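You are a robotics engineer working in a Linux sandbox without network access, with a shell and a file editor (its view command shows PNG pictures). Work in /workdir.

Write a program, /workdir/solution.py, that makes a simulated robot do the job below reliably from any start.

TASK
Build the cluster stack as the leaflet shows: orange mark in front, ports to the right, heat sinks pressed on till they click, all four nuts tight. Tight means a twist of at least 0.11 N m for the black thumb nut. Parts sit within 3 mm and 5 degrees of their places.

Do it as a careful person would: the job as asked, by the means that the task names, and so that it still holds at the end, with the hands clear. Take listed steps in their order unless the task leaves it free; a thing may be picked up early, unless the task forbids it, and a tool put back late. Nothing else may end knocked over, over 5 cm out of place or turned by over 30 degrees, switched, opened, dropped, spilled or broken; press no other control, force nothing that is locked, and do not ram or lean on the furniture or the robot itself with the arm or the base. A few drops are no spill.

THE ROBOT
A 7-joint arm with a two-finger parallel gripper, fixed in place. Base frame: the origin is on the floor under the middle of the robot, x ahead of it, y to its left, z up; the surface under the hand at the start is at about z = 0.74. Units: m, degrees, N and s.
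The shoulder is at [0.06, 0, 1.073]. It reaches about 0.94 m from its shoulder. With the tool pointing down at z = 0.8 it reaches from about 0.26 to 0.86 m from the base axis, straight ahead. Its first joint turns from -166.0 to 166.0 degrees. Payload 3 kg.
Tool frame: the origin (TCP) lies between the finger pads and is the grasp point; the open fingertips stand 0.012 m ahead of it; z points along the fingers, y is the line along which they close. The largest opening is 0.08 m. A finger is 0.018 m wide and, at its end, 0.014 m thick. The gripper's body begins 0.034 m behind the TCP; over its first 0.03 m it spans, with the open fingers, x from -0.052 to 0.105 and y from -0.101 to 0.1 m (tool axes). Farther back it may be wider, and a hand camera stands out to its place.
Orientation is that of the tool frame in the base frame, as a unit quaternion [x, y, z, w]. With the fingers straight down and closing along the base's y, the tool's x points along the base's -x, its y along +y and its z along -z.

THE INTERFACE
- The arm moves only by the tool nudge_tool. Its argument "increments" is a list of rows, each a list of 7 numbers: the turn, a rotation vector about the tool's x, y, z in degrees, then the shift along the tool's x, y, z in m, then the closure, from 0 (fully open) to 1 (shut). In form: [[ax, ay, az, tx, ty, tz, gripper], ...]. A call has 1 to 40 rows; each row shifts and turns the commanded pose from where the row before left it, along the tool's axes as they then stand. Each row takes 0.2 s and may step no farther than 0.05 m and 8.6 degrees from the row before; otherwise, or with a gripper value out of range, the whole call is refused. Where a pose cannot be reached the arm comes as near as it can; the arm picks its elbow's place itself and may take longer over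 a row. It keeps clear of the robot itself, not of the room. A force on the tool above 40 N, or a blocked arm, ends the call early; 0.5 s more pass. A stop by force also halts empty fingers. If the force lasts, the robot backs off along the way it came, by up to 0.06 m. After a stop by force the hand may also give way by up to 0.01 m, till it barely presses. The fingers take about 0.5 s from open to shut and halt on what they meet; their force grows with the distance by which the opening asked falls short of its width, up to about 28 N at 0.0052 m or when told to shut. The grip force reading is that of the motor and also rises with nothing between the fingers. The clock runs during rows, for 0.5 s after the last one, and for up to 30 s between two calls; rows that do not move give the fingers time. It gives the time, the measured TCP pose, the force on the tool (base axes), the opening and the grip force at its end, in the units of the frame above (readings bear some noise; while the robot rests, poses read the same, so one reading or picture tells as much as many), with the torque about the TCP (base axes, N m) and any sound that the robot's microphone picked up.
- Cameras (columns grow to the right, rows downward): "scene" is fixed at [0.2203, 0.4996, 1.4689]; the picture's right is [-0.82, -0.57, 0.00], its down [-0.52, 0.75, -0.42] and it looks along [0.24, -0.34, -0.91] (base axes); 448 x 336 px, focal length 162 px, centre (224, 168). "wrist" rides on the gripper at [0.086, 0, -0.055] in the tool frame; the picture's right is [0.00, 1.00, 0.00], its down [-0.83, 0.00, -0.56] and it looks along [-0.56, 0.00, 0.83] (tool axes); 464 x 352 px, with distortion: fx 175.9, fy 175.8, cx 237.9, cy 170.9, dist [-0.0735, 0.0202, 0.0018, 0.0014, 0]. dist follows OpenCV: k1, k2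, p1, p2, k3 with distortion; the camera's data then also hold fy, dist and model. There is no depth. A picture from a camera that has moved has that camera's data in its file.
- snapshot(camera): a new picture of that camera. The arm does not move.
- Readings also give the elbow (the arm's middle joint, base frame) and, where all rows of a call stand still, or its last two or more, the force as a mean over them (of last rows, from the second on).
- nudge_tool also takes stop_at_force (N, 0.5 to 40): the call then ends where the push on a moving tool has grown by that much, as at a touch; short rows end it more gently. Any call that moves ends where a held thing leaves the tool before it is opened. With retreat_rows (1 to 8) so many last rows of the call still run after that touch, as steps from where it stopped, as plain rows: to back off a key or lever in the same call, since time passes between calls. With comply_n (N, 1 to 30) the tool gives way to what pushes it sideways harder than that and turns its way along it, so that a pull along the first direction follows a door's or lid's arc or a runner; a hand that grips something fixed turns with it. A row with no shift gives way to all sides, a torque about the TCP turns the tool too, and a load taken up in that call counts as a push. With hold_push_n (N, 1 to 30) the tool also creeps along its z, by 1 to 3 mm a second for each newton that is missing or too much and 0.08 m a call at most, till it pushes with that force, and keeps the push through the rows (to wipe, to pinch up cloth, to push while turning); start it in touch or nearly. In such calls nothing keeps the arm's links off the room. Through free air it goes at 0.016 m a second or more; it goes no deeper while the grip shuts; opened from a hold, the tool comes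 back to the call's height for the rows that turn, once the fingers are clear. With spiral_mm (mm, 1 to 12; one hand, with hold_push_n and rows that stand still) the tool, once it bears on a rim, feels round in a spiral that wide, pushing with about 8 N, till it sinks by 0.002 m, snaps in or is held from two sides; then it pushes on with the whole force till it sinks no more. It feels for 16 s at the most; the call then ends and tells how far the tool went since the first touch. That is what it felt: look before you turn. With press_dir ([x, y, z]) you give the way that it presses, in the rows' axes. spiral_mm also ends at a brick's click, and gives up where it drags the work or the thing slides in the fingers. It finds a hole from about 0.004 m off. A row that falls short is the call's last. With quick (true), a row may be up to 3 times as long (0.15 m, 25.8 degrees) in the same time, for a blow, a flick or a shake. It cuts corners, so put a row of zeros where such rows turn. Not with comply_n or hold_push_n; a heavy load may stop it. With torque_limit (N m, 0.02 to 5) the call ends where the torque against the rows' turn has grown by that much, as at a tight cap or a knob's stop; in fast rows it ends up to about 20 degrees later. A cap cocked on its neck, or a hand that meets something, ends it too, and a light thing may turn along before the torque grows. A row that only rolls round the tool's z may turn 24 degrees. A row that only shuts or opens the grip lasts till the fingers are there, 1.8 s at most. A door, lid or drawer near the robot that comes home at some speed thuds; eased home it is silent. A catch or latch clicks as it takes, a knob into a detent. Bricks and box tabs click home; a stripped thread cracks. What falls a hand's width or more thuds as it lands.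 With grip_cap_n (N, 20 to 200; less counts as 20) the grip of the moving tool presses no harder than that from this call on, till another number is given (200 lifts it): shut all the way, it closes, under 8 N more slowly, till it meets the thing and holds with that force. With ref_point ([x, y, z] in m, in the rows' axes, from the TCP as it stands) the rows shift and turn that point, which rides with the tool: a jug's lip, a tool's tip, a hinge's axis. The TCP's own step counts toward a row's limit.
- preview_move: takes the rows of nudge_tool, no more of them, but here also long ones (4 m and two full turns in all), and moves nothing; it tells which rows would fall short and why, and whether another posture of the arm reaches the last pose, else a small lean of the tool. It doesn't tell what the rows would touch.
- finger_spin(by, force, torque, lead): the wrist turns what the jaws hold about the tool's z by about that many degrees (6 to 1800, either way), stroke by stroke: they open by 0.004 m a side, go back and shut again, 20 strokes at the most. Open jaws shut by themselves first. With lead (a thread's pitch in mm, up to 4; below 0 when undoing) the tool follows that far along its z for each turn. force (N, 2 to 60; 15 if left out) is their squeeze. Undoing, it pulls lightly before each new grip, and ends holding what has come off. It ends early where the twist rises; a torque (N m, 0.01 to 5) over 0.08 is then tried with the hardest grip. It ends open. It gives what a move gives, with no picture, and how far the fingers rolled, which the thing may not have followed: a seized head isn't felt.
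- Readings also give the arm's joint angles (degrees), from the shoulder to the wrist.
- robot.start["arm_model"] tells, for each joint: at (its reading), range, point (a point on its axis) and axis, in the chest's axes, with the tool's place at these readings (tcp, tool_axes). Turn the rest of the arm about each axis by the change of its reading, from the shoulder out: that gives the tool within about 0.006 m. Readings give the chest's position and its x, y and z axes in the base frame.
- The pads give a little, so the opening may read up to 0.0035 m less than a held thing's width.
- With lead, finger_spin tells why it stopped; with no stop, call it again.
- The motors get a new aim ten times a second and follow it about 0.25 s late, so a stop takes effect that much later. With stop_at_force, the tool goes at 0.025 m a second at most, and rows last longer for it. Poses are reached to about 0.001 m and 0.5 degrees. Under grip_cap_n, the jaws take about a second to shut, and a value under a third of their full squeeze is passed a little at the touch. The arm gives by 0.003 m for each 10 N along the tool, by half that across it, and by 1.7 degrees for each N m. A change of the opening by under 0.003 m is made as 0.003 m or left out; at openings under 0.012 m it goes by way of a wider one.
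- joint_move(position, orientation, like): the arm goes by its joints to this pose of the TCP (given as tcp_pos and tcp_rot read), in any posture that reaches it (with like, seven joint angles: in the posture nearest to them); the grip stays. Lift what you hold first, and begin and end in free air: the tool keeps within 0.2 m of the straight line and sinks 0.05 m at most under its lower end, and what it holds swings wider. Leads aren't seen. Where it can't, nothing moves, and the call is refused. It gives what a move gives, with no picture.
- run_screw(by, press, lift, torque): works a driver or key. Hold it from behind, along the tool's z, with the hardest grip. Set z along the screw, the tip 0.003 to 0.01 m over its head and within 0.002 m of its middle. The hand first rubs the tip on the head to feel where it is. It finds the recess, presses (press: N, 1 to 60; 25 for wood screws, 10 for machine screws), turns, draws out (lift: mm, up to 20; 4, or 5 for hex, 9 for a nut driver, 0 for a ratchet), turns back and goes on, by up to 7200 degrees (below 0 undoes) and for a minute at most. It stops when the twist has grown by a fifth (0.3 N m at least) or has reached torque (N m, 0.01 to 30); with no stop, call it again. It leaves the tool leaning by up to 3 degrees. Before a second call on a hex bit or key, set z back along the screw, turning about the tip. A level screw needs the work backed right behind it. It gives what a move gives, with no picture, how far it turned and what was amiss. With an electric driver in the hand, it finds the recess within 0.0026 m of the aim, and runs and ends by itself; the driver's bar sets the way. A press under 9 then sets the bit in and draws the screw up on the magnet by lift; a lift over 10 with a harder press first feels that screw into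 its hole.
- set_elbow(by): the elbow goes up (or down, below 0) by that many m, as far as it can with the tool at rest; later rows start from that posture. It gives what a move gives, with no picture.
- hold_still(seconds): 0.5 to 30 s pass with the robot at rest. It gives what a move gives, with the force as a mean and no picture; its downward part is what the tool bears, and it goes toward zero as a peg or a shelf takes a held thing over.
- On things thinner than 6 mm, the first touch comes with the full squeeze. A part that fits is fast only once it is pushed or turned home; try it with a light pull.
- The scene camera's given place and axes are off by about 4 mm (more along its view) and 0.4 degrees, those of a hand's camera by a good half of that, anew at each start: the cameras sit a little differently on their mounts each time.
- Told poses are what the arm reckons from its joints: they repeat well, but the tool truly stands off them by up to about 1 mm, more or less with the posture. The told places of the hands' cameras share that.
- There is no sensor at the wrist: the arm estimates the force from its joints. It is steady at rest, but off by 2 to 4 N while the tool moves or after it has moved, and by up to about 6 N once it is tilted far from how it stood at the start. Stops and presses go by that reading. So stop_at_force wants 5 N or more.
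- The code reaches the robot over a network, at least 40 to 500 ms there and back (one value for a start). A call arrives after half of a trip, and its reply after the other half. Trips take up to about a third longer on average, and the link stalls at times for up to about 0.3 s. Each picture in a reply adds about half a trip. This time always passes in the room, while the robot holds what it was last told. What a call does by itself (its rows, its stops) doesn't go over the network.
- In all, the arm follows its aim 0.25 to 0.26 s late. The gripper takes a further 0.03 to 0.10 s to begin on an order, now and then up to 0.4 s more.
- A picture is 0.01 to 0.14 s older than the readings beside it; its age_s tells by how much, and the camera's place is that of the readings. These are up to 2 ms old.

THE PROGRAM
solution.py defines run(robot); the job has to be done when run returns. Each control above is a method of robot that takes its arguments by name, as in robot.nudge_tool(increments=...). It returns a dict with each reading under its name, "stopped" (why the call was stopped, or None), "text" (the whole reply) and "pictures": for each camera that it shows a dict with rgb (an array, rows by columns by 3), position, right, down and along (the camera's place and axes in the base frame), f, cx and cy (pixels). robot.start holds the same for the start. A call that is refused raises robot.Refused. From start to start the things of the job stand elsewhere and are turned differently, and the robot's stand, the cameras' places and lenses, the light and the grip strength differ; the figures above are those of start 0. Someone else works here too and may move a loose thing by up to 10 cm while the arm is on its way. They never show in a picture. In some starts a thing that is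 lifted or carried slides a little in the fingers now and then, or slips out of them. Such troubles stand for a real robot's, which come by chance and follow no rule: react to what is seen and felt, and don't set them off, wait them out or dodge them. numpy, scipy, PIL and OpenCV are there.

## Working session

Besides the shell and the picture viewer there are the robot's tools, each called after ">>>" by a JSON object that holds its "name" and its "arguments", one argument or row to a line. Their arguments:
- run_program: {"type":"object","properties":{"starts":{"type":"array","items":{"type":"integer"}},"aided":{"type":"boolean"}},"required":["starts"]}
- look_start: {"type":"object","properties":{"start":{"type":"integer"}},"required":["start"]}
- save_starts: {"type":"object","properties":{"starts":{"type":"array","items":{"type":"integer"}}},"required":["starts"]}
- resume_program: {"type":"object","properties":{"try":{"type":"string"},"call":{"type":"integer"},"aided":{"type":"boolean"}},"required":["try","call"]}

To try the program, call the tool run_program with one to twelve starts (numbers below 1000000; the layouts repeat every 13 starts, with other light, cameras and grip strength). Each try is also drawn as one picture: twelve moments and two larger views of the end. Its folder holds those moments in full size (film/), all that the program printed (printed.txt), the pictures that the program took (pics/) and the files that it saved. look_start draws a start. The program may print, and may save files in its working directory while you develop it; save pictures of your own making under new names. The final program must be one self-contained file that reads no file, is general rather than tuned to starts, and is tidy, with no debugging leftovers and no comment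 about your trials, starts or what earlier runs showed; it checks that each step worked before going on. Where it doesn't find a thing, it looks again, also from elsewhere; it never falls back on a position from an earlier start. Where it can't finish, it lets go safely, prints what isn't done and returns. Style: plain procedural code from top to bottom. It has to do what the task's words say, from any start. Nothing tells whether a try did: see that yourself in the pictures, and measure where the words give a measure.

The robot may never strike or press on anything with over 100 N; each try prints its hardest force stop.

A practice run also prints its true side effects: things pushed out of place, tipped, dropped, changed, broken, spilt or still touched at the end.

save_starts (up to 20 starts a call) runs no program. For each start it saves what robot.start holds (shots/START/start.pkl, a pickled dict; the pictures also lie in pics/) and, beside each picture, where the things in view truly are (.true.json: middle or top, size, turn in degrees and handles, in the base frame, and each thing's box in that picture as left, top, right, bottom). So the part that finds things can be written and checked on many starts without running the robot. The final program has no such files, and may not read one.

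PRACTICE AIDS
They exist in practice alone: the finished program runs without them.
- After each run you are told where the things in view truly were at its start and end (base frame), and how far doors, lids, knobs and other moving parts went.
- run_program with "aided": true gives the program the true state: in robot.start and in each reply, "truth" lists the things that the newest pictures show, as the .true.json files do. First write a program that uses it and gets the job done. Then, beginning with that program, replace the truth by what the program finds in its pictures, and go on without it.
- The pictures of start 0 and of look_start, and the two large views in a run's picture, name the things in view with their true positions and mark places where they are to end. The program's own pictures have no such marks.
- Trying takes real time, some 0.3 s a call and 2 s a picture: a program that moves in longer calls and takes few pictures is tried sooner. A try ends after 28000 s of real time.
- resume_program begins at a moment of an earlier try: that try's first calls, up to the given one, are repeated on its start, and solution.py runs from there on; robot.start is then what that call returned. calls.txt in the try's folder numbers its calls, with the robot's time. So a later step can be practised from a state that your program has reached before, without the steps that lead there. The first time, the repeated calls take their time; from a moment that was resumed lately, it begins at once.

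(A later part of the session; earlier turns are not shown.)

```bash
cd /workdir; cat src/b_models.py src/c_motion.py src/d_room.py
```

```text
# ---------------------------------------------------------------- the parts
# Every part has its origin in the middle of its underside.

RODS = np.array([(39, 22), (-39, 22), (-39, -22), (39, -22)], float)
ROD_TIP, STANDOFF, PCB, SPACER, COVER, NUT, SINK = 82.0, 22.0, 1.6, 22.0, 4.0, 11.0, 15.0
CHIP = np.array([-8.0, -2.0, PCB + 2.2])
DARK, LIGHT = (-1, -1, -1), (1, 1, 1)
PLAIN, BLACK, WHITE, SHINY, DOTTED, ORANGE, GREEN, BLUE, PALE, WOOD = range(10)


def skin(boxes, pitch=4.0):
    """Points on the faces of boxes."""
    parts = []
    for low, high in np.array(boxes, float):
        points = grid(*(np.linspace(a, b, int(np.ceil((b - a) / pitch)) + 1) for a, b in zip(low, high)))
        parts.append(points[np.any((points == low) | (points == high), axis=1)])
    return np.vstack(parts)


def drum(x, y, radius, low, high):
    heights = np.linspace(low, high, int((high - low) / 4) + 2)
    return np.vstack([[x, y, high], *(ring(x, y, z, radius, max(4, round(2 * radius)))[:, :3] for z in heights)])


def column(x, y, half, low, high):
    return box(x - half, x + half, y - half, y + half, low, high)


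def paint(points, colour, weight):
    """Rows of: point, colour, weight. With a weight below 0 the points must not have that colour."""
    return np.column_stack([points[:, :3], np.tile([colour, weight / len(points)], (len(points), 1))])


def patch(x0, x1, y0, y1, z, colour, weight, pitch=6.0):
    xs, ys = (np.linspace(a, b, round((b - a) / pitch) + 1) for a, b in ((x0, x1), (y0, y1)))
    return paint(grid(xs, ys, [z]), colour, weight)


def part(stencil, boxes, edges=(), posts=(), hull=None):
    """Colours to look for, boxes that hide what lies behind, edges and round posts to fit, points to keep off."""
    return {"stencil": np.vstack(stencil), "boxes": np.array(boxes, float), "posts": list(posts),
            "edges": np.vstack([np.zeros((0, 14)), *edges]), "hull": skin(boxes) if hull is None else hull}


def base_model():
    plate = rim(0, 0, 12, 120, 82, corner=14, pitch=7)
    stencil = [paint(plate, PLAIN, 0.55), patch(-9, 9, -42, -38, 12, ORANGE, 0.45, 4), paint(plate, WOOD, -0.25),
               paint(rim(0, 0, 8, 144, 106, pitch=8), PLAIN, -0.55), paint(rim(0, -43, 12, 36, 18), ORANGE, -0.2)]
    edges = [rim(0, 0, 11.4, 128.6, 90.7, corner=11, wall=11, weight=0.6),
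             rim(0, -40.15, 12.15, 24.3, 9.3, pitch=2, colour=(1, 0.3, -0.6)),
             *(ring(x, y, STANDOFF, 4.25, 12, colour=(1, 1, -0.3)) for x, y in RODS)]
    boxes = [box(-64, 64, -45, 45, 0, 11), *(column(x, y, 1.2, STANDOFF, 81) for x, y in RODS),
             *(column(x, y, 2.5, 11, STANDOFF) for x, y in RODS)]
    hull = np.vstack([skin([box(-65, 65, -46, 46, 0, 12)], 6), *(drum(x, y, 2, STANDOFF, ROD_TIP) for x, y in RODS),
                      *(drum(x, y, 4.5, 12, STANDOFF) for x, y in RODS)])
    return part(stencil, boxes, edges, [(x, y, 2.0, 72, 79, LIGHT) for x, y in RODS], hull)


def board_model(colour, gold):
    stencil = [patch(6, 21, -18, 17, PCB, colour, 0.3), patch(-30, 4, 12, 17, PCB, colour, 0.15),
               patch(-30, 4, -20, -16, PCB, colour, 0.15), patch(-44, -32, 10, 15, PCB, colour, 0.1),
               patch(-44, -32, -15, -10, PCB, colour, 0.1), patch(26, 32, 19, 27, PCB, colour, 0.1, 4),
               patch(19, 32, -27, -19, PCB, colour, 0.1, 4),
               paint(rim(0, 0, 0, 99, 65, pitch=6), colour, -0.45), patch(30, 45, -12, 12, PCB + 15, colour, -0.25),
               patch(-15, -1, -9, 5, CHIP[2], colour, -0.2), patch(-25, 20, 24, 24, PCB + 8.5, colour, -0.1)]
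    edges = [rim(0, 0, PCB - 0.4, 92.4, 58.4, pitch=4, wall=0.6, weight=0.4),
             *(ring(x, y, PCB, 4.3, 14, colour=gold) for x, y in RODS),
             rim(-8, -2, CHIP[2], 20.8, 21, weight=0.5), rim(-34.1, 0, PCB + 1.5, 12, 14, weight=0.5),
             rim(37.5, 7.8, PCB + 15, 21, 14.3, colour=LIGHT, weight=0.4),
             rim(37.5, -7.7, PCB + 13.2, 21, 14.6, colour=LIGHT, weight=0.4)]
    boxes = [box(-46, 46, -29, 29, 0, PCB - 0.5), box(27, 48, 0.5, 15, 0, PCB + 15),
             box(27, 48, -15, -0.5, 0, PCB + 13.2), box(-28, 23, 21.5, 26.5, 0, PCB + 8.5),
             box(-28, 15, -29, -22.5, 0, PCB + 3)]
    return part(stencil, boxes, edges)


def cover_model():
    stencil = [paint(rim(0, 0, COVER, 86, 52, pitch=6), ORANGE, 1), paint(rim(0, 0, 2, 101, 67, pitch=6), ORANGE, -1)]
    edges = [rim(0, 0, COVER, 92, 58, wall=COVER, weight=0.6),
             *(ring(x, y, COVER, 2.3, 12, colour=DARK) for x, y in RODS)]
    return part(stencil, [box(-46, 46, -29, 29, 0, COVER)], edges)


def sink_model():
    stencil = [patch(-11, 11, -11, 11, SINK, PLAIN, 1, 3.7), paint(rim(0, 0, 11, 36, 36), PLAIN, -1)]
    edges = [rim(x, y, SINK, 2.95, 2.95, corner=0, colour=LIGHT) for x, y in 4.86 * (grid(range(6), range(6)) - 2.5)]
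    return part(stencil, [column(0, 0, 13.5, 0, SINK)], edges)


def spacer_model():
    stencil = [paint(ring(0, 0, SPACER, 4.2, 12), WHITE, 1), paint(ring(0, 0, SPACER, 10, 16), WHITE, -1)]
    edges = [ring(0, 0, SPACER, 6, 24), ring(0, 0, SPACER, 2.5, 12, colour=DARK), ring(0, 0, 0, 6, 16, weight=0.4)]
    return part(stencil, [column(0, 0, 4.2, 0, SPACER)], edges, [(0, 0, 6, 3, SPACER - 2, (0, 0, 0))],
                drum(0, 0, 6, 0, SPACER))


def nut_model():
    stencil = [paint(ring(0, 0, NUT, 6, 12), BLACK, 1), paint(ring(0, 0, NUT, 13.5, 16), BLACK, -1)]
    edges = [ring(0, 0, NUT, 9, 32, wall=NUT), ring(0, 0, NUT, 2, 10, colour=DARK)]
    return part(stencil, [column(0, 0, 5.8, 0, NUT)], edges, [(0, 0, 9, 2, NUT - 2, DARK)], drum(0, 0, 9, 0, NUT))


def rest_model():
    stencil = [paint(rim(0, 0, 5, 350, 26, pitch=10), PALE, 1), paint(rim(0, 0, 3, 374, 50, pitch=10), PALE, -1)]
    return part(stencil, [box(-180, 180, -18, 18, 0, 5)], hull=skin([box(-182, 182, -18, 18, 0, 16)]))


def tray_model():
    inside, outside = rim(0, 0, 15, 190, 190, pitch=14), rim(0, 0, 15, 240, 240, pitch=14)
    stencil = [paint(inside, WHITE, 0.5), paint(inside, PLAIN, 0.5), paint(outside, PLAIN, -1)]
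    return part(stencil, [column(0, 0, 108, 0, 8)], hull=skin([column(0, 0, 108, 0, 24)], 8))


def leaflet_model():
    """It stands on its x axis and leans back toward its y."""
    lean = pose(turn=(55, 0, 0))
    along = np.linspace(-200, 200, 31)
    stencil = [paint(carry(lean, grid(along, [8, 20], [0])), WHITE, 0.6), paint(grid(along, [-10], [0]), WHITE, -0.7),
               paint(carry(lean, grid(along, [110, 220], [0])), PLAIN, 0.4),
               paint(carry(lean, grid([-224, 224], [0, 12, 24], [0])), WHITE, -0.3)]
    face = carry(lean, grid(np.arange(-240, 241, 10), np.arange(0, 330, 10), [4]))
    return part(stencil, [box(-210, 210, 40, 190, 0, 50), box(-210, 210, 100, 190, 0, 130)], hull=face)


MODELS = {"base": base_model(), "green": board_model(GREEN, (1, 0, -0.4)), "blue": board_model(BLUE, (1, 0.5, -1)),
          "cover": cover_model(), "sink": sink_model(), "spacer": spacer_model(), "nut": nut_model(),
          "rest": rest_model(), "tray": tray_model(), "leaflet": leaflet_model()}


# ---------------------------------------------------------------- moving the arm

SHOULDER = np.array([60.0, 0.0, 1073.0])
FINGERS_DOWN = pose(turn=(0, 180, 0))


def tool_pose(at, yaw, lean=(0, 0, 0)):
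    """Fingers down with the camera looking toward yaw, then leant by a rotation vector."""
    return pose(at, turn=lean) @ pose(yaw=yaw) @ FINGERS_DOWN


def bearing(at):
    return np.degrees(np.arctan2(at[1] - SHOULDER[1], at[0] - SHOULDER[0]))


def tool_angles(T):
    """The yaw, counted within the turn that the wrist allows at this place, and the lean."""
    axis = np.cross(-UP, T[:3, 2])
    lean = unit(axis) * np.degrees(np.arctan2(norm(axis), -T[2, 2]))
    middle = bearing(T[:3, 3]) + 45
    return middle + wrap(yaw_of(pose(turn=-lean) @ T @ FINGERS_DOWN) - middle), lean


def note(reply):
    S["reply"] = reply
    S["tool"] = pose(1000 * np.array(reply["tcp_pos"]),
                     turn=Rotation.from_quat(reply["tcp_rot"]).as_rotvec(degrees=True))
    S["opening"] = 1000 * reply["width"]
    S["heard"] += str(reply.get("heard", ""))
    return reply


def rows_for(path):
    steps = [inv(a) @ b for a, b in zip([S["aim"], *path], path)]
    return [[*map(float, turn_of(step)), *map(float, step[:3, 3] / 1000), S["closure"]] for step in steps]


def follow(path, opening=None, rest=0, **options):
    """Runs through a list of tool poses. Returns whether the arm got to the last one."""
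    if opening is not None:
        S["closure"] = float(np.clip(1 - opening / 80, 0, 1))
    path = list(path) + [path[-1]] * rest
    for first in range(0, len(path), 40):
        reply = note(S["robot"].nudge_tool(increments=rows_for(path[first:first + 40]), **options))
        halted = reply["stopped"] or "out of reach" in reply["text"]
        S["aim"] = S["tool"] if halted else path[first:first + 40][-1]
        if S["held"] and S["opening"] < max(S["held"]["width"] - 5, 0.2):
            S["astray"] = give_up_hold()
            raise Mishap("it slipped out of the fingers")
        if halted:
            return False
    return True


def new_thing(kind, T, score=2.0, stray=False):
    """A stray is a part that may lie anyhow and on anything."""
    return {"kind": kind, "pose": T, "score": score, "stray": stray, "failures": 0}


def give_up_hold():
    """The part that was held, at the place where it left the hand."""
    held, S["held"] = S["held"], None
    return new_thing(held["kind"], S["tool"] @ held["grip"], stray=True)


def line(start, goal, step=40.0, turn=8.0):
    (yaw0, lean0), (yaw1, lean1) = tool_angles(start), tool_angles(goal)
    way = goal[:3, 3] - start[:3, 3]
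    count = int(np.ceil(max(1e-6, norm(way) / step, (abs(yaw1 - yaw0) + norm(lean1 - lean0)) / turn)))
    return [tool_pose(start[:3, 3] + t * way, yaw0 + t * (yaw1 - yaw0), lean0 + t * (lean1 - lean0))
            for t in np.arange(1, count + 1) / count]


def move(*goals, step=40.0, **options):
    path = [S["aim"]]
    for goal in goals:
        path += line(path[-1], goal, step)
    return follow(path[1:], **options)


def look():
    """A picture from the hand. Its camera's place is also the finest reading of the tool's pose."""
    view = make_view(S["robot"].snapshot(camera="wrist")["pictures"]["wrist"], S["tool"], S["opening"])
    S["mounts"].append(inv(S["tool"]) @ view["told"])
    mounts = np.array(S["mounts"])
    mount = pose(mounts[:, :3, 3].mean(0), turn=Rotation.from_matrix(mounts[:, :3, :3]).mean().as_rotvec(degrees=True))
    S["mount"], view["tool"] = mount, view["told"] @ inv(mount)
    S["tool"], S["view"] = view["tool"], view
    view["held"] = held_blockers(view["tool"])
    return view


def held_blockers(tool):
    held = S["held"]
    return [(tool @ held["grip"], MODELS[held["kind"]]["boxes"] + [[-3.5], [3.5]])] if held else []


def correct(goal, within, share):
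    """Returns whether the tool is at the goal; if not, it mends the aim, by way of a rise, as tiny steps are skipped."""
    miss = np.array([*(goal[:3, 3] - S["tool"][:3, 3]), *turn_of(goal @ inv(S["tool"]))])
    if norm(miss[:2]) < within and abs(miss[2]) < 0.9 and norm(miss[3:]) < 0.5:
        return True
    need(norm(miss[:3]) < 25 and norm(miss[3:]) < 18, "the arm does not get where it is sent")
    aim = nudged(S["aim"], share * miss)
    need(move(shifted(aim, 2.5 * UP), aim), "the arm was stopped")
    return False


def settle(goal, within):
    """Brings the tool exactly to a pose. Returns the picture from there."""
    for share in (1, 0.7, 0.7):
        view = look()
        if correct(goal, within, share):
            return view
    return look()


def push(way, step, enough=np.inf):
    """Moves straight on till something resists, and a little harder if more than enough is left. Returns the rest."""
    end, direction, left = S["tool"][:3, 3] + way, unit(way), norm(way)
    for force in (7, 10):
        if move(shifted(S["aim"], left * direction), step=step, stop_at_force=force):
            return 0.0
        left = max(0.0, (end - S["tool"][:3, 3]) @ direction)
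        if left <= enough:
            break
    return left


def set_fingers(opening):
    follow([S["aim"]], opening=opening)


# ---------------------------------------------------------------- keeping clear and in reach

BODY = np.array([box(-18, 18, -104, 104, -300, -33), box(-33, 33, -104, 104, -300, -57),
                 box(-54, 0, -21, 21, -300, -44), box(0, 106, -28, 28, -300, -57),
                 box(68, 106, -24, 24, -300, -36), box(-60, 60, -60, 60, -300, -110)], float)
CORNERS = grid((0, 1), (0, 1), (0, 1))


def hand_boxes(opening):
    fingers = finger_boxes(opening)
    fingers[:, 0, 2] = -36
    return np.concatenate([fingers, BODY])


def gap_to(boxes, points):
    """The least distance between points and boxes; below 0 where a point is inside."""
    beyond = np.maximum(boxes[:, 0] - points[:, None], points[:, None] - boxes[:, 1])
    deepest = np.min(np.maximum(np.maximum(beyond[..., 0], beyond[..., 1]), beyond[..., 2]), initial=99.0)
    return deepest if deepest < 0 else np.sqrt(np.min(np.maximum(beyond, 0) ** 2 @ np.ones(3), initial=1e4))


def clearance(tool, opening, points):
    """The least gap between the hand and points, as far as it is under 15."""
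    x, y, z = (local := carry(inv(tool), points)).T
    fingers = (np.abs(x) < 26) & (np.abs(y) < opening / 2 + 42) & (z < 27)
    body = (np.abs(x - 23) < 98) & (np.abs(y) < 119) & (z < -18)
    return min(gap_to(hand_boxes(opening)[:6], local[fingers]), gap_to(BODY, local[body]), 15)


def corners_of(boxes):
    return boxes[:, :1] + CORNERS * (boxes[:, 1:] - boxes[:, :1])


def over_table(tool, opening):
    """How far the hand's lowest corner is above the table."""
    return carry(tool, corners_of(hand_boxes(opening)))[..., 2].min() - S["table"]


def reach_left(tool, turn=138):
    """How much farther the wrist could go from the shoulder; -99 where the last joint runs out of turn."""
    if abs(tool_angles(tool)[0] - bearing(tool[:3, 3]) - 45) > turn:
        return -99.0
    way = tool[:3, 3] - 207 * tool[:3, 2] - SHOULDER
    along = way @ tool[:3, 2]
    return 717 - np.hypot(along, norm(way - along * tool[:3, 2]) - 88)


def in_reach(tool):
    """Whether the arm can take a pose; where the hand leans far, the arm itself is asked."""
    if lean_of(tool) < 15:
        return True
    return "short by" not in S["robot"].preview_move(increments=rows_for(line(S["aim"], tool, 80, 20)))["text"]


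def stack_things():
    base = S["base"]
    return [base, *({"kind": kind, "pose": base["pose"] @ seat} for kind, seat in S["stack"])] if base else []


def everything(but=None):
    return [thing for thing in S["loose"] + stack_things() if thing is not but]


def hull_of(things):
    return np.vstack([np.zeros((0, 3)), *(carry(thing["pose"], MODELS[thing["kind"]]["hull"]) for thing in things)])


def held_thing(tool):
    return new_thing(S["held"]["kind"], tool @ S["held"]["grip"])


def forget(things):
    S["loose"] = [thing for thing in S["loose"] if not any(thing is other for other in things)]


def room(tool, points):
    """The least gap round the hand and what it holds."""
    points = points[points[:, 2] > tool[2, 3] - 130]
    gap = min(clearance(tool, S["opening"], points), over_table(tool, S["opening"]))
    for T, boxes in held_blockers(tool):
        near = points[norm(points - T[:3, 3]) < 90]
        gap = min(gap, gap_to(boxes, carry(inv(T), near)), carry(T, corners_of(boxes))[..., 2].min() - S["table"])
    return gap


def outward(at):
    return unit(np.array([at[0] - SHOULDER[0], at[1] - SHOULDER[1], 0.0]))


def clear_height(tool, least, points):
    return next((z for z in np.arange(least, 1110, 8) if room(shifted(tool, (z - tool[2, 3]) * UP), points) > 10), 1e4)


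def crossing(corners, least, points):
    """Poses along the corners, each raised till it is clear, with ramps before and behind."""
    across = [corners[0], *(T for a, b in zip(corners, corners[1:]) for T in line(a, b, 13, 4))]
    heights = np.array([clear_height(T, least, points) for T in across])
    heights[[0, -1]] = np.maximum(heights[[0, -1]], (corners[0][2, 3], corners[-1][2, 3]))
    apart = np.abs(np.subtract.outer(range(len(across)), range(len(across))))
    heights = np.max(heights - 15 * np.maximum(apart - 2, 0), axis=1)
    return [shifted(T, (z - T[2, 3]) * UP) for T, z in zip(across, heights)]


def unwind_wrist():
    """After a far lean the wrist may come back the wrong way round. High over the desk its joints set it right."""
    at = S["tool"][:3, 3]
    rise = max(0, S["table"] + 230 - at[2])
    move(nudged(S["aim"], np.array([0, 0, rise, *(rise / 8 * np.cross(outward(at), UP))])), step=15)
    goal = tool_pose(at_bearing(bearing(at), 500, S["table"] + 300), bearing(at))
    note(S["robot"].joint_move(position=(goal[:3, 3] / 1000).tolist(), like=[float(bearing(at)), -10, 0, 130, 0, 60, 0],
                               orientation=Rotation.from_matrix(goal[:3, :3]).as_quat().tolist()))
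    S["aim"] = S["tool"]


def go(goal):
    """Rises as far as it must, crosses over and comes straight down to the goal. A held part is carried low."""
    if abs(S["reply"]["joint angles"][4]) > 100:
        unwind_wrist()
    points, start = hull_of(everything()), S["aim"]
    least = max(start[2, 3], goal[2, 3])
    if S["held"]:
        least = start[2, 3] + S["table"] + 34 - hull_of([held_thing(start)])[:, 2].min()
    across, reach = None, -60
    for back in (0, 80, 200):
        inner = [shifted(T, -back * outward(T[:3, 3])) for T in (start, goal)] if back else []
        way = crossing([start, *inner, goal], least, points)
        if (left := min(reach_left(T, 180) for T in way)) > reach + 1:
            across, reach = way, left
        if reach > -1:
            break
    need(across, "there is no clear way")
    path = [*line(start, across[0], 25), *across[::2], across[-1], *line(across[-1], goal, 25)]
    if not follow(path):
        near = norm((goal - S["tool"])[:3, 3]) < 40 and abs(S["reply"]["joint angles"][4]) < 155
        need(near and not S["reply"]["stopped"], "the arm was stopped on its way")


def viewpoint(target, radius, turn, height):
    """A clear pose, about height above the target and turned by turn, from which the camera sees round it."""
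    things, out = everything(), outward(target)
    points, sights = hull_of(things), ring(*target, radius, 12)[:, :3]
    blockers = blockers_of([thing for thing in things if 50 < norm(thing["pose"][:2, 3] - target[:2]) < 200])
    choices = sorted(grid((0, 20, 40, 65, 100), (0, 30, 60, 100, 150), (0, 14, 28), (0, 35)), key=lambda c: c.sum())
    for share in (0.8, 0.4):
        for rise, back, lean, beyond in choices:
            T = tool_pose(target + (height + rise) * UP - back * out, bearing(target) + turn, lean * np.cross(out, UP))
            T = T @ pose((-beyond, 0, 0))
            view = dict(S["view"], tool=T, told=T @ S["mount"], held=held_blockers(T), opening=S["opening"])
            if reach_left(T) > 6 and in_sight(view, sights, blockers).mean() > share and room(T, points) > 14:
                return T
    return None


def look_round(target, radius, height):
    """Pictures of a place from three sides, the nearest first. After each mishap they are other sides."""
    turns = np.array([-65, 20, 105]) + (0, 25, -15, 45)[S["mishaps"] % 4]
    now, views = tool_angles(S["aim"])[0] - bearing(S["aim"][:3, 3]), []
    for turn in turns if abs(turns[0] - now) < abs(turns[-1] - now) else turns[::-1]:
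        T = viewpoint(target, radius, turn, height)
        if T is not None:
            go(T)
            if abs(S["reply"]["joint angles"][2]) > 25:
                note(S["robot"].set_elbow(by=0.3))
            views.append(look())
    need(views, "there is no place to look from")
    return views
```

```bash
cd /workdir; cat src/g_map.py
```

```text
# ---------------------------------------------------------------- keeping the map true

def at_bearing(angle, radius, z):
    return np.array([SHOULDER[0] + radius * np.cos(np.radians(angle)), radius * np.sin(np.radians(angle)), z])


def middle_of(thing):
    hull = MODELS[thing["kind"]]["hull"]
    return carry(thing["pose"], [0, 0, hull[:, 2].max() / 2])


def calibrate(base):
    """Pictures of the base from all sides tell where it stands and how the camera sits on the hand."""
    S["base"], S["lens_shift"], views = base, np.eye(4), []
    target, points = base["pose"][:3, 3] + 30 * UP, hull_of(everything())
    for turn, tip in ((-80, 0), (0, 0), (0, -28), (0, 15), (80, -25), (80, 0), (160, 0)):
        yaw = bearing(target) + turn
        T = tool_pose((0, 0, 0), yaw, pose(yaw=yaw)[:3, 1] * -tip)
        poses = (shifted(T, target - carry(T @ S["mount"], [0, 0, distance])) for distance in (175, 190, 220))
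        T = next((T for T in poses if reach_left(T) > 5 and room(T, points) > 14), None)
        if T is not None:
            go(T)
            views.append(look())
    T, _ = fit_edges(views, MODELS["base"], base["pose"], [5, 5, 5, 0, 0, 5], (), (10, 8, 6, 4, 3, 2, 2, 1.5), True)
    T[2, 3] -= np.clip(T[2, 3] - S["table"], -2, 2)
    T, support = fit_edges(views, MODELS["base"], T, [5, 5, 0, 0, 0, 5], (), (3, 2, 1.5, 1.5), True)
    if len(views) < 4 or support < 0.75:
        S["base"], S["lens_shift"] = None, np.eye(4)
        return False
    base["pose"], S["table"] = T, T[2, 3]
    return True


def look_from(places):
    """Pictures straight down from places given as bearing, radius and height above the table."""
    views = []
    for angle, radius, height in places:
        go(tool_pose(at_bearing(angle, radius, S["table"] + height), angle))
        views.append(look())
    return views


def find_base():
    """Looks round from high up, then more closely at each thing that may be the base."""
    for angles in ((-35, 0, 35, 70), (55, 20, -15), (-70, -35, 0, 35, 70, 105)):
        S["loose"] = []
        far = look_from((angle, 460, 300) for angle in angles)
        white_balance(far)
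        for guess in detect(far, "base", (300, 0), 750, [])[:3]:
            at = guess["pose"][:3, 3]
            if wood_round(far, at, 95) < 0.5:
                continue
            radius = np.clip(norm(at[:2] - SHOULDER[:2]) - 50, 400, 620)
            near = look_from((bearing(at) + aside, radius, 230) for aside in (14, 0, -14))
            S["loose"] = detect(far + near, "leaflet", at, 400, [])[:1]
            S["loose"] += detect(far + near, "tray", at, 600, S["loose"])[:1]
            if any(base["score"] > 0.55 and calibrate(base) for base in detect(near, "base", at, 130, S["loose"])[:1]):
                return
    raise Mishap("the base was not found")


def loose(kind):
    return [thing for thing in S["loose"] if thing["kind"] == kind]


def refresh(views, kinds, middle, half):
    """Brings the map up to date for some kinds of things that stand upright within a square."""
    for kind in kinds:
        old = [thing for thing in loose(kind) if not thing["stray"]]
        forget(old)
        others = everything()
        left = SOUGHT[kind][0] - sum(thing["kind"] == kind for thing in [*others, S["held"] or S["base"]])
        new = detect(views, kind, middle, half, others) if left > 0 else []
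        new = [thing for thing in new if on_desk(middle_of(thing), -150)][:left + (kind in SMALL)]
        for thing in old:
            at = middle_of(thing)
            same = [other for other in new if norm(middle_of(other) - at) < (14 if kind in SMALL else 1e9)]
            for other in same:
                other["failures"] = thing["failures"]
            blockers = blockers_of(others, 1.5)
            in_view = sum(in_sight(view, [at + 12 * UP], blockers)[0] for view in views) >= min(2, len(views))
            gone = np.abs(at[:2] - middle[:2]).max() < half and in_view
            if not same and not (gone and colour_score(views, kind, thing["pose"], blockers) < 0.55):
                new.append(thing)
        S["loose"] += new


def survey(span):
    """Looks over the desk to either side of the base and maps what lies there. Returns the pictures."""
    middle, views = bearing(S["base"]["pose"][:3, 3]), []
    for radius, way in ((450, 1), (610, -1), (770, 1)):
        for aside in way * np.linspace(-span, span, round(span / 85) + 1):
            T = viewpoint(at_bearing(middle + np.degrees(aside / max(radius, 600)), radius, S["table"]), 30, 0, 190)
            if T is not None:
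                go(T)
                views.append(look())
    centre = at_bearing(middle, 640, S["table"])
    track_stack(best_views(views, S["base"]["pose"][:3, 3] + 12 * UP), 2)
    refresh(views, [*FLAT, *([] if loose("rest") else ["rest"]), *SMALL], centre, span + 150)
    plan, cells = plan_view(views, centre, span + 150, 0, 5)
    S["covered"] = cells[plan[..., WOOD] < 0.4][:, :2]
    if S["desk"] is None:
        sure = hull_of([thing for thing in everything() if thing["kind"] not in SMALL or thing["score"] > 1.6])
        S["desk"] = cv2.convexHull(np.float32(sure[sure[:, 2] < S["table"] + 30, :2]))
    return views


def fit_stack(views):
    base = S["base"]
    blockers = blockers_of([thing for thing in everything(but=base) if thing["kind"] not in ("leaflet", "tray")], 1)
    return fit_edges(views, MODELS["base"], base["pose"], [3, 3, 0.3, 0, 0, 3], blockers, (6, 4, 3, 2, 1.5))


def base_shift(T):
    """How far the rods would be from where the map has them if the base stood at T."""
    rods = np.column_stack([RODS, np.zeros(4)])
    return norm(carry(T, rods) - carry(S["base"]["pose"], rods)).max()


def track_stack(views, error=0.0):
    """Measures the base again, from views that may err by so much. Returns False if it is not about where it was;
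    then the map has the best new guess."""
    T, support = fit_stack(views)
    if support > 0.62 and base_shift(T) > error:
        S["base"]["pose"] = T
    if support > 0.62 or (support > 0.45 and base_shift(T) < 1.5):
        return True
    for guess in detect(views, "base", S["base"]["pose"][:3, 3], 160, [])[:1]:
        S["base"]["pose"] = guess["pose"]
    return False


def sight_stack():
    for height in (95, 170, 95, 240, 95):
        views = look_round(S["base"]["pose"][:3, 3] + 25 * UP, 45, height)
        if track_stack(views) and height < 100:
            return views
    raise Mishap("the base is not to be seen")


# How far a held part is likely to be off, along and about the tool's axes.
SLIDES = {"green": [1, 1, 1, 2, 3, 2], "blue": [1, 1, 1, 2, 3, 2], "cover": [1, 1, 1, 2, 3, 2],
          "sink": [0.7, 0.5, 1.5, 0, 2, 1], "spacer": [0.4, 0.5, 2, 0, 1, 0], "nut": [0.4, 0.5, 2, 0, 1, 0]}


def track_grip(views):
    """Measures whether the held part has slid in the fingers."""
    held = S["held"]
    kind, grip = held["kind"], FINGERS_DOWN @ held["grip"]
    views = [make_view_in_hand(view) for view in views]
    T, support = fit_edges(views, MODELS[kind], grip, SLIDES[kind])
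    if support < 0.75 and tilt_of(grip) < 45:
        starts = [nudged(grip, np.array([x, 0, -z, 0, pitch, 0]))
                  for x, z, pitch in grid((0, -3, 3), (0, 3, 6), (0, -10, 10))]
        if kind in FLAT:
            starts = [*starts[::4], fit_colours(views[-1:], kind, grip, [5, 3, 5, 8, 10, 8], (), 12)[0]]
        wide = [2, 0.5, 2, 0, 6, 0] if kind in SMALL else [3, 3, 3, 6, 6, 6]
        other, better = max((fit_edges(views, MODELS[kind], start, wide) for start in starts), key=lambda fit: fit[1])
        if better > max(support + 0.15, 0.7):
            T, support = other, better
    hull = MODELS[kind]["hull"]
    moved = norm(carry(T, hull) - carry(grip, hull)).max()
    if support > 0.5 and tilt_of(grip) < 45 and (moved > 0.5 or not held["seen"]):
        held.update(grip=inv(FINGERS_DOWN) @ T, seen=support > 0.65)
    return moved, support


def make_view_in_hand(view):
    """The same picture as if the hand hung at the origin."""
    view = dict(view, told=FINGERS_DOWN @ inv(view["tool"]) @ view["told"], tool=FINGERS_DOWN, held=[])
    view.pop("colours", None)
    return view


def near_stack(at, distance):
    return norm(at[:2] - S["base"]["pose"][:2, 3]) < distance


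def look_at(at, radius, height):
    """Pictures of a place; where they show the base well, it is measured again, too."""
    views = look_round(at, radius, height)
    if near_stack(at, 200):
        T, support = fit_stack(views)
        if support > 0.7 and base_shift(T) > (1 if near_stack(at, 50) else 2.5):
            S["base"]["pose"] = T
    return views


def locate(thing):
    """Looks closely at a part and at what lies round it. Returns the part as it is now."""
    kind, at, failures = thing["kind"], middle_of(thing), thing["failures"] + 1
    views = look_at(at, *((40, 90) if kind in FLAT else (14, 70)))
    forget([thing] * thing["stray"])
    refresh(views, [kind] * (kind in FLAT) + list(SMALL), at, 110)
    near = sorted((other for other in loose(kind) if norm(middle_of(other) - at) < 30 or kind in FLAT),
                  key=lambda other: norm(middle_of(other) - at))[:1]
    forget(near)
    free = [2, 2, 2, 3, 3, 3] if kind in FLAT else [2, 2, 0.7, 0, 0, 3 * (kind == "sink")]
    fits = [fit_edges(views, MODELS[kind], one["pose"], free, blockers_of(everything()), (3, 2, 1.5)) for one in near]
    found = [dict(one, pose=T) for one, (T, support) in zip(near, fits) if support >= 0.68]
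    if not found:
        heights = np.arange(6, 100, 8)
        heights = heights[np.abs(heights + S["table"] - at[2]) < 25]
        found = detect_strays(views, kind, at, 70 if kind in FLAT else 45, heights, everything())
    if found and kind == "nut" and abs(found[0]["pose"][2, 2]) > 0.8:
        found = [tell_nut_side(views, found[0], blockers_of(everything()))]
    S["loose"] += [dict(one, failures=failures) for one in (found or near * (failures < 2))[:1]]
    need(found, "it is not to be seen where it was")
    return S["loose"][-1]


def find_astray():
    """Looks for the part that has left the hand, in ever wider circles round that place. If it is not found, it is
    given one more try."""
    kind, at = S["astray"]["kind"], middle_of(S["astray"])
    on_stack, views, found = near_stack(at, 110), [], []
    places = [(np.array([*at[:2], S["table"] + 10]), 45, 110, 110), (np.array([*at[:2], S["table"]]), 90, 190, 260)]
    if on_stack:
        places[0] = (S["base"]["pose"][:3, 3] + 25 * UP, 45, 110, 140)
    for middle, radius, height, half in places:
        views += look_at(middle, radius, height)
        found = detect_strays(views, kind, middle, half, range(6, 96 if on_stack else 40, 8), everything())
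        if found and found[0]["score"] > SURE[kind in FLAT][1]:
            break
    S["loose"] += found[:1]
    S["astray"] = None if found or S["astray"]["failures"] else dict(S["astray"], failures=1)


def search(kind):
    """Looks over the whole desk for a part of a kind that the map lacks."""
    for span in (330, 520):
        views = survey(span)
        if not loose(kind):
            strays = detect_strays(views, kind, S["base"]["pose"][:3, 3], span, (6, 14, 30, 54), everything())
            S["loose"] += [thing for thing in strays if on_desk(middle_of(thing), -120)][:1 if kind in FLAT else 3]
        if loose(kind):
            return
    raise Mishap("none is to be seen")
```

```bash
cd /workdir; cat src/h_job.py
```

```text
# ---------------------------------------------------------------- picking up and laying down

def hover(tool, opening, within):
    """Stands ready 30 mm short of a pose. Returns the picture from there."""
    ready = tool @ pose((0, 0, -30))
    set_fingers(opening)
    go(ready)
    return settle(ready, within)


def close_in(tool):
    way = tool[:3, 2] * ((tool[:3, 3] - S["tool"][:3, 3]) @ tool[:3, 2])
    need(push(way, 2.5, 2.5) <= 2.5, "something is in the way of the fingers")


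def withdraw(distance=30):
    move(S["aim"] @ pose((0, 0, -distance)), step=6)


def let_go():
    opening, S["astray"] = min(80, S["held"]["width"] + 6.5), give_up_hold()
    set_fingers(opening)
    withdraw()


def take(thing, grasp):
    kind, tool = thing["kind"], grasp["tool"]
    view = hover(tool, grasp["opening"], 0.6)
    blockers = blockers_of(everything(but=thing))
    if not thing["stray"] and in_sight(view, [middle_of(thing) + 12 * UP], blockers)[0]:
        T, support = fit_edges([view], MODELS[kind], thing["pose"], [2, 2, 0, 0, 0, 2 * (kind in FLAT)], blockers)
        need(support > 0.45 and norm(T[:3, 3] - thing["pose"][:3, 3]) < 2.5, "it has been moved")
    S["misses"].append(tool)
    close_in(tool)
    look()
    off = (inv(S["tool"]) @ tool)[:3, 3]
    set_fingers(0)
    need(abs(S["opening"] + 1 - grasp["width"]) < 3, "the fingers did not close on it")
    forget([thing])
    S["misses"] = []
    S["held"] = {"kind": kind, "grip": shifted(grasp["grip"], off * (1, 0, 1)), "width": grasp["width"], "seen": False}
    need(move(shifted(S["aim"], 30 * UP), step=5), "it does not come up")
    track_grip([look()])


def put_aside(avoid=np.zeros((0, 3))):
    """Lays the held part down on the desk; a spot where it stops too early is given up for another."""
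    for _ in range(3):
        go(shifted(plan_set_down(avoid), 25 * UP))
        track_grip([look()])
        shape = hull_of([held_thing(S["tool"])])
        if push(-min(shape[:, 2].min() - S["table"] + 0.5, over_table(S["tool"], S["opening"] + 9)) * UP, 2, 6) <= 6:
            break
        avoid = np.vstack([avoid, shape])
        move(shifted(S["aim"], 25 * UP), step=5)
    let_go()
    thing, S["astray"] = S["astray"], None
    if tilt_of(thing["pose"]) < (50 if thing["kind"] != "spacer" else 22):
        thing = new_thing(thing["kind"], pose([*thing["pose"][:2, 3], S["table"]], yaw_of(thing["pose"])))
    S["loose"].append(thing)


def drag(thing):
    """A part that the fingers can't get round is shifted into the open with their shut tips."""
    way, tool, low = plan_drag(thing)
    hover(tool, 0, 1)
    for depth in (38, 15, 15, 15):
        depth = min(depth, over_table(S["tool"], 0) + S["table"] - low)
        touched = depth > 1 and push(depth * tool[:3, 2], 1.5) > 0
        move(shifted(S["aim"], way / 4 - 3 * touched * UP), step=2, stop_at_force=15)
    move(shifted(S["aim"], 25 * UP), step=5)
    thing.update(pose=shifted(thing["pose"], way), stray=True)


def fetch(kind, seat):
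    """Picks up a part of this kind, a stray first. One that can't go onto its seat from that grasp is laid down
    again, nearer and more nearly upright."""
    for _ in range(6):
        if not loose(kind):
            search(kind)
        thing = locate(min(loose(kind), key=lambda thing: 300 * thing["failures"] - 400 * min(thing["score"], 1.6)
                           - 700 * thing["stray"] + norm(middle_of(thing) - S["base"]["pose"][:3, 3])
                           + norm(middle_of(thing) - SHOULDER)))
        grasp = plan_grasp(thing, seat)
        if grasp is None:
            drag(thing)
            continue
        take(thing, grasp)
        square = not (thing["stray"] or grasp["roll"] or grasp["skew"])
        if (square or S["held"]["seen"]) and placement(kind, S["held"]["grip"], grasp["width"], seat) is not None:
            return
        put_aside(hull_of([thing]))
    raise Mishap("no grasp leads to its seat")


def gets_shut_in(thing, steps):
    """Whether the hand gets at a part now, but hardly once the stack has grown to its step."""
    if thing["kind"] not in GRIPS or not near_stack(middle_of(thing), 170):
        return False
    built, S["stack"] = S["stack"], steps[:max(k for k, (kind, _) in enumerate(steps) if kind == thing["kind"])]
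    later, S["stack"] = plan_grasp(thing), built
    return (later is None or later["gap"] < 3.5) and plan_grasp(thing) is not None


def make_room(steps):
    """Lays aside the parts that the growing stack would shut in."""
    while S["astray"]:
        find_astray()
    for _ in range(6):
        thing = next((thing for thing in S["loose"] if gets_shut_in(thing, steps)), None)
        if thing is None:
            return
        thing = locate(thing)
        grasp = plan_grasp(thing)
        need(grasp, "the hand can't get at it")
        take(thing, grasp)
        put_aside(hull_of([thing]))


# ---------------------------------------------------------------- mounting the parts

def line_up(seat, aside):
    """Brings the held part to hang just over its seat or rods. Returns the tool's pose in which to let go."""
    held, final = S["held"], None
    height = seat[2, 3] + 13 if held["kind"] == "sink" else ROD_TIP + 4
    for attempt in range(12):
        final = placement(held["kind"], held["grip"], held["width"], seat, final)
        need(final is not None, "it lies badly in the hand")
        above = shifted(final, aside + (S["base"]["pose"][2, 3] + height - (final @ held["grip"])[2, 3]) * UP)
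        if norm((above - S["tool"])[:3, 3]) > 20 or norm(turn_of(inv(above) @ S["tool"])) > 12:
            go(shifted(above, 8 * UP))
        elif attempt and (correct(above, 0.4, 1 if attempt < 2 else 0.7) or attempt == 11):
            return final
        view = look()
        track_grip([view])
        if attempt == 0:
            T, support = fit_stack([view])
            if support < 0.45 or base_shift(T) > 3.5:
                track_grip(sight_stack())
    raise Mishap("it does not stay still")


def lower_onto(seat):
    """Takes the held part down to where it is let go; a nut goes as far as its thread. Returns False, with the
    part lifted again, where a spacer comes to stand on another."""
    kind = S["held"]["kind"]
    short = 5.5 if kind == "nut" else 2
    for misses, aside in enumerate([(0, 0, 0), (0, 0, 0), *ring(0, 0, 0, 1.2, 5)[[0, 2, 4, 1, 3], :3]]):
        final = line_up(seat, np.array(aside))
        top = S["tool"][2, 3]
        left = push((final[2, 3] - top) * UP, 1.5)
        entered = top - S["tool"][2, 3] > 8
        if left > short and entered:
            left = push(-left * UP, 1, short)
        if left <= short:
            return True
        height = held_thing(S["tool"])["pose"][2, 3] - (S["base"]["pose"] @ seat)[2, 3]
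        if kind in ("spacer", "nut") and not entered:
            feel_grip()
        move(shifted(S["aim"], (top + 6 - S["tool"][2, 3]) * UP), step=4)
        if kind == "spacer" and abs(height - SPACER) < 3.5:
            return False
        if misses in (0, 3):
            track_grip(sight_stack())
    raise Mishap("it does not go on")


def feel_grip():
    """A part that stands on a rod's tip tells how deep it hangs in the fingers."""
    held, view = S["held"], make_view_in_hand(look())
    error = S["base"]["pose"][2, 3] + ROD_TIP - 0.7 - (S["tool"] @ held["grip"])[2, 3]
    if 0.8 < abs(error) < 6:
        felt = FINGERS_DOWN @ inv(S["tool"]) @ shifted(S["tool"] @ held["grip"], error * UP)
        held["grip"] = inv(FINGERS_DOWN) @ fit_edges([view], MODELS[held["kind"]], felt, [3, 0.5, 0.2, 0, 2, 0])[0]


def press(most):
    """Presses harder step by step till it clicks, and eases off again."""
    start, S["heard"] = S["aim"], ""
    for _ in range(24):
        if "snap" in S["heard"] or S["reply"]["ft_force"][2] > most:
            break
        if not follow([shifted(S["aim"], -1.3 * UP)], rest=2):
            break
    move(shifted(start, -1.5 * UP), step=3)
    return "snap" in S["heard"]


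def press_on_top(at, most):
    """Presses a place on the stack with the shut fingertips."""
    points = hull_of(everything())
    tools = [tool_pose(at + 12 * UP, yaw_of(S["base"]["pose"]) + yaw) for yaw in range(0, 360, 30)]
    tool = max(tools, key=lambda T: min(clearance(shifted(T, 3 * UP), 0, points), 3) - wrist_cost(T))
    hover(tool, 0, 0.6)
    push(-34 * UP, 1.5, 6)
    clicked = press(most)
    withdraw()
    return clicked


def fit_seated(views, kind, seat, blockers):
    """Where a part is as seen from its seat; None if it does not show there."""
    place = S["base"]["pose"] @ seat
    free = {"sink": [2, 2, 3, 0, 0, 4], "spacer": [1, 1, 3, 0, 0, 0], "nut": [0.5, 0.5, 3, 0, 0, 0]}.get(kind, [3] * 6)
    fits = [fit_edges(views, MODELS[kind], shifted(place, rise * UP), free, blockers) for rise in (0, 4, 9)]
    if kind == "sink":
        fits.append(fit_small_part(views, kind, shifted(place, UP), blockers, (2, 2, 1, 0, 0, 6)))
    T, support = max(fits, key=lambda fit: fit[1])
    S["support"] = support
    sure = support > (0.74 if kind == "spacer" else 0.85) or support + colour_score(views, kind, T, blockers) > 1.05
    return inv(place) @ T if sure else None


def measure_seated(kind, seat):
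    """Looks at the stack and at a part that should be on it. A heat sink is measured from its board."""
    built, others = S["stack"], [step for step in S["stack"] if step[1] is not seat]
    try:
        S["stack"] = others + [(kind, seat)]
        views = sight_stack()
        if kind == "sink":
            board, level = [step for step in built if step[0] in BOARDS][-1]
            off = fit_seated(views, board, level, blockers_of(everything()))
            need(off is not None, "the board is not on its seat")
            seat = level @ pose((*off[:2, 3], 0), yaw_of(off)) @ inv(level) @ seat
        S["stack"] = others
        return fit_seated(views, kind, seat, blockers_of(everything()))
    finally:
        S["stack"] = built


def clip_on(seat, off):
    """Presses a heat sink that lies squarely on its chip till it clicks. Any other is to be picked up again."""
    thing = new_thing("sink", S["base"]["pose"] @ seat @ off, stray=True)
    square = norm(off[:2, 3]) < 1.1 and off[2, 3] < 2.8 and abs(wrap(yaw_of(off), 90)) < 3
    if not (square and press_on_top(carry(thing["pose"], SINK * UP), 33)):
        S["loose"], S["astray"] = S["loose"] + [thing], None
        raise Mishap("it did not click" if square else "it does not lie squarely")


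def check_clipped(seat):
    off = measure_seated("sink", seat)
    need(off is not None and norm(off[:3, 3]) < 2, "it is not on its chip")


def spin():
    """Runs the nut between the fingers down. Returns whether it came up tight."""
    for _ in range(3):
        reply = note(S["robot"].finger_spin(by=1800, lead=0.7, torque=0.15, force=15))
        S["aim"], S["closure"] = S["tool"], 1 - S["opening"] / 80
        if reply["stopped"]:
            break
    withdraw()
    turn = -45 - S["reply"]["joint angles"][6]
    follow([S["aim"] @ pose(yaw=turn * share) for share in np.linspace(0, 1, int(abs(turn) / 15) + 2)])
    return "twist" in str(reply["stopped"])


def tighten(seat):
    """Turns a nut with the hardest grip till the twist shows that it is tight."""
    for _ in range(4):
        off = measure_seated("nut", seat)
        need(off is not None, "a nut is missing")
        at = carry(S["base"]["pose"] @ seat, (off[2, 3] + 15) * UP)
        tool = tool_pose(at, bearing(at) + 50)
        hover(tool, 27, 0.35)
        close_in(tool)
        follow([S["aim"] @ pose(yaw=2 * k) for k in range(1, 4)])
        set_fingers(0)
        need(abs(S["opening"] - 17) < 3, "the fingers did not close on the nut")
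        tight = not follow([S["aim"] @ pose(yaw=1.5 * k) for k in range(1, 41)], torque_limit=0.16)
        if tight and off[2, 3] < 1:
            set_fingers(27)
            withdraw()
            return
        spin()
    raise Mishap("a nut does not come up tight")


def turn_to_front():
    """Takes the stack by its cover and turns it on the desk till the orange mark faces the robot."""
    for _ in range(5):
        sight_stack()
        B, points = S["base"]["pose"], hull_of(S["loose"])
        low = cKDTree(points[points[:, 2] < B[2, 3] + ROD_TIP, :2])
        places = sorted(grid(range(-70, 71, 5), range(-70, 71, 5), [0]), key=norm)
        slide = next((way for way in places if low.query((B[:3, 3] + way)[:2])[0] > 85), None)
        need(slide is not None, "there is no room to turn the stack")
        turn = wrap(bearing(B[:3, 3] + slide) - 90 - yaw_of(B))
        if abs(turn) < 3:
            return
        tools = [B @ pose((0, 0, STANDOFF + 2 * (PCB + SPACER) + 8), yaw) @ FINGERS_DOWN for yaw in (0, 180)]
        tool = min((T for T in tools if reach_left(T) > 3),
                   key=lambda T: abs(tool_angles(T)[0] - bearing(T[:3, 3]) + turn - 45))
        heading = tool_angles(tool)[0] - bearing(tool[:3, 3])
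        turn = np.clip(heading + turn, -90, 180) - heading
        hover(tool, 68, 0.6)
        close_in(tool)
        set_fingers(0)
        need(abs(S["opening"] - 57.3) < 3, "the fingers did not close on the cover")
        grip, slid = inv(S["tool"]) @ B, shifted(S["aim"], slide)
        follow(line(S["aim"], slid, 4) + line(slid, nudged(slid, np.array([0, 0, 0, 0, 0, turn])), 4, 4))
        set_fingers(68)
        S["base"]["pose"] = pose([*(S["tool"] @ grip)[:2, 3], B[2, 3]], yaw_of(S["tool"] @ grip))
        withdraw()
    raise Mishap("the stack does not turn")


def install(kind, seat):
    """One step of the leaflet. A part that has slipped out of the fingers may have landed on its seat."""
    while S["astray"] and S["astray"]["kind"] != kind:
        find_astray()
    if not S["astray"]:
        fetch(kind, seat)
        if not lower_onto(seat):
            put_aside()
            S["stack"] = S["stack"] + [(kind, seat)]
            return
        if kind == "nut":
            S["astray"] = give_up_hold()
            spin()
        else:
            let_go()
    off = measure_seated(kind, seat)
    if off is not None and kind in FLAT and (off[2, 3] > 1.5 or tilt_of(off) > 2):
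        press_on_top(carry(S["base"]["pose"] @ seat @ off, CHIP if kind in BOARDS else COVER * UP), 10)
        off = measure_seated(kind, seat)
    if off is not None and kind == "sink":
        clip_on(seat, off)
    elif off is None or norm(off[:2, 3]) > 3 or off[2, 3] > (6 if kind == "nut" else 2.5):
        find_astray()
        raise Mishap("it is not on its seat")
    S["stack"], S["astray"] = S["stack"] + [(kind, seat)], None


def recover():
    """After a mishap: gets the hand empty and clear."""
    if not S["held"] and S["closure"] == 1:
        set_fingers(min(80, max(S["opening"], 12) + 7))
    withdraw()
    if S["held"]:
        move(shifted(S["aim"], 30 * UP), step=6)
        put_aside()


def keep_trying(name, tries, step, *arguments):
    """Does a step, and after a mishap does it again. Returns whether it worked."""
    for attempt in range(tries + 1):
        try:
            if attempt:
                recover()
            if attempt < tries:
                step(*arguments)
                return True
        except (Mishap, S["robot"].Refused) as mishap:
            print(f"{name}: {mishap}")
            S["mishaps"] += 1
    return False


def leaflet_steps():
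    steps, z = [], STANDOFF
    for board in ("green", "blue"):
        steps += [(board, pose((0, 0, z))), ("sink", pose((*CHIP[:2], z + 2)))]
        steps += [("spacer", pose((x, y, z + PCB))) for x, y in RODS]
        z += PCB + SPACER
    return steps + [("cover", pose((0, 0, z)))] + [("nut", pose((x, y, z + COVER))) for x, y in RODS[[0, 2, 1, 3]]]


def build():
    """Returns what is left undone."""
    steps = leaflet_steps()
    if not (keep_trying("base", 2, find_base) and keep_trying("survey", 3, survey, 330)):
        return ["the whole stack"]
    for number, (kind, seat) in enumerate(steps):
        if number < 3:
            keep_trying("making room", 3, make_room, steps)
        if not keep_trying(kind, 10, install, kind, seat):
            return [kind for kind, _ in steps[number:]]
        if kind == "sink" and not keep_trying(kind, 3, check_clipped, seat):
            return [kind for kind, _ in steps[number:]]
    undone = [] if keep_trying("turning", 3, turn_to_front) else ["orange mark in front"]
    return undone + ["tight nut" for _, seat in steps[-4:] if not keep_trying("tightening", 3, tighten, seat)]


def run(robot):
    S.update(robot=robot, closure=0.0, heard="", mounts=[], lens_shift=np.eye(4), table=740.0, desk=None,
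             base=None, stack=[], loose=[], held=None, astray=None, misses=[], mishaps=0)
    note(robot.start)
    S["aim"] = S["tool"]
    look()
    undone = build()
    if S["held"]:
        keep_trying("letting go", 2, put_aside)
    move(shifted(S["aim"], max(0, S["table"] + 220 - S["aim"][2, 3]) * UP))
    print("Not done: " + ", ".join(undone) if undone else "The stack is built and its nuts are tight.")
```

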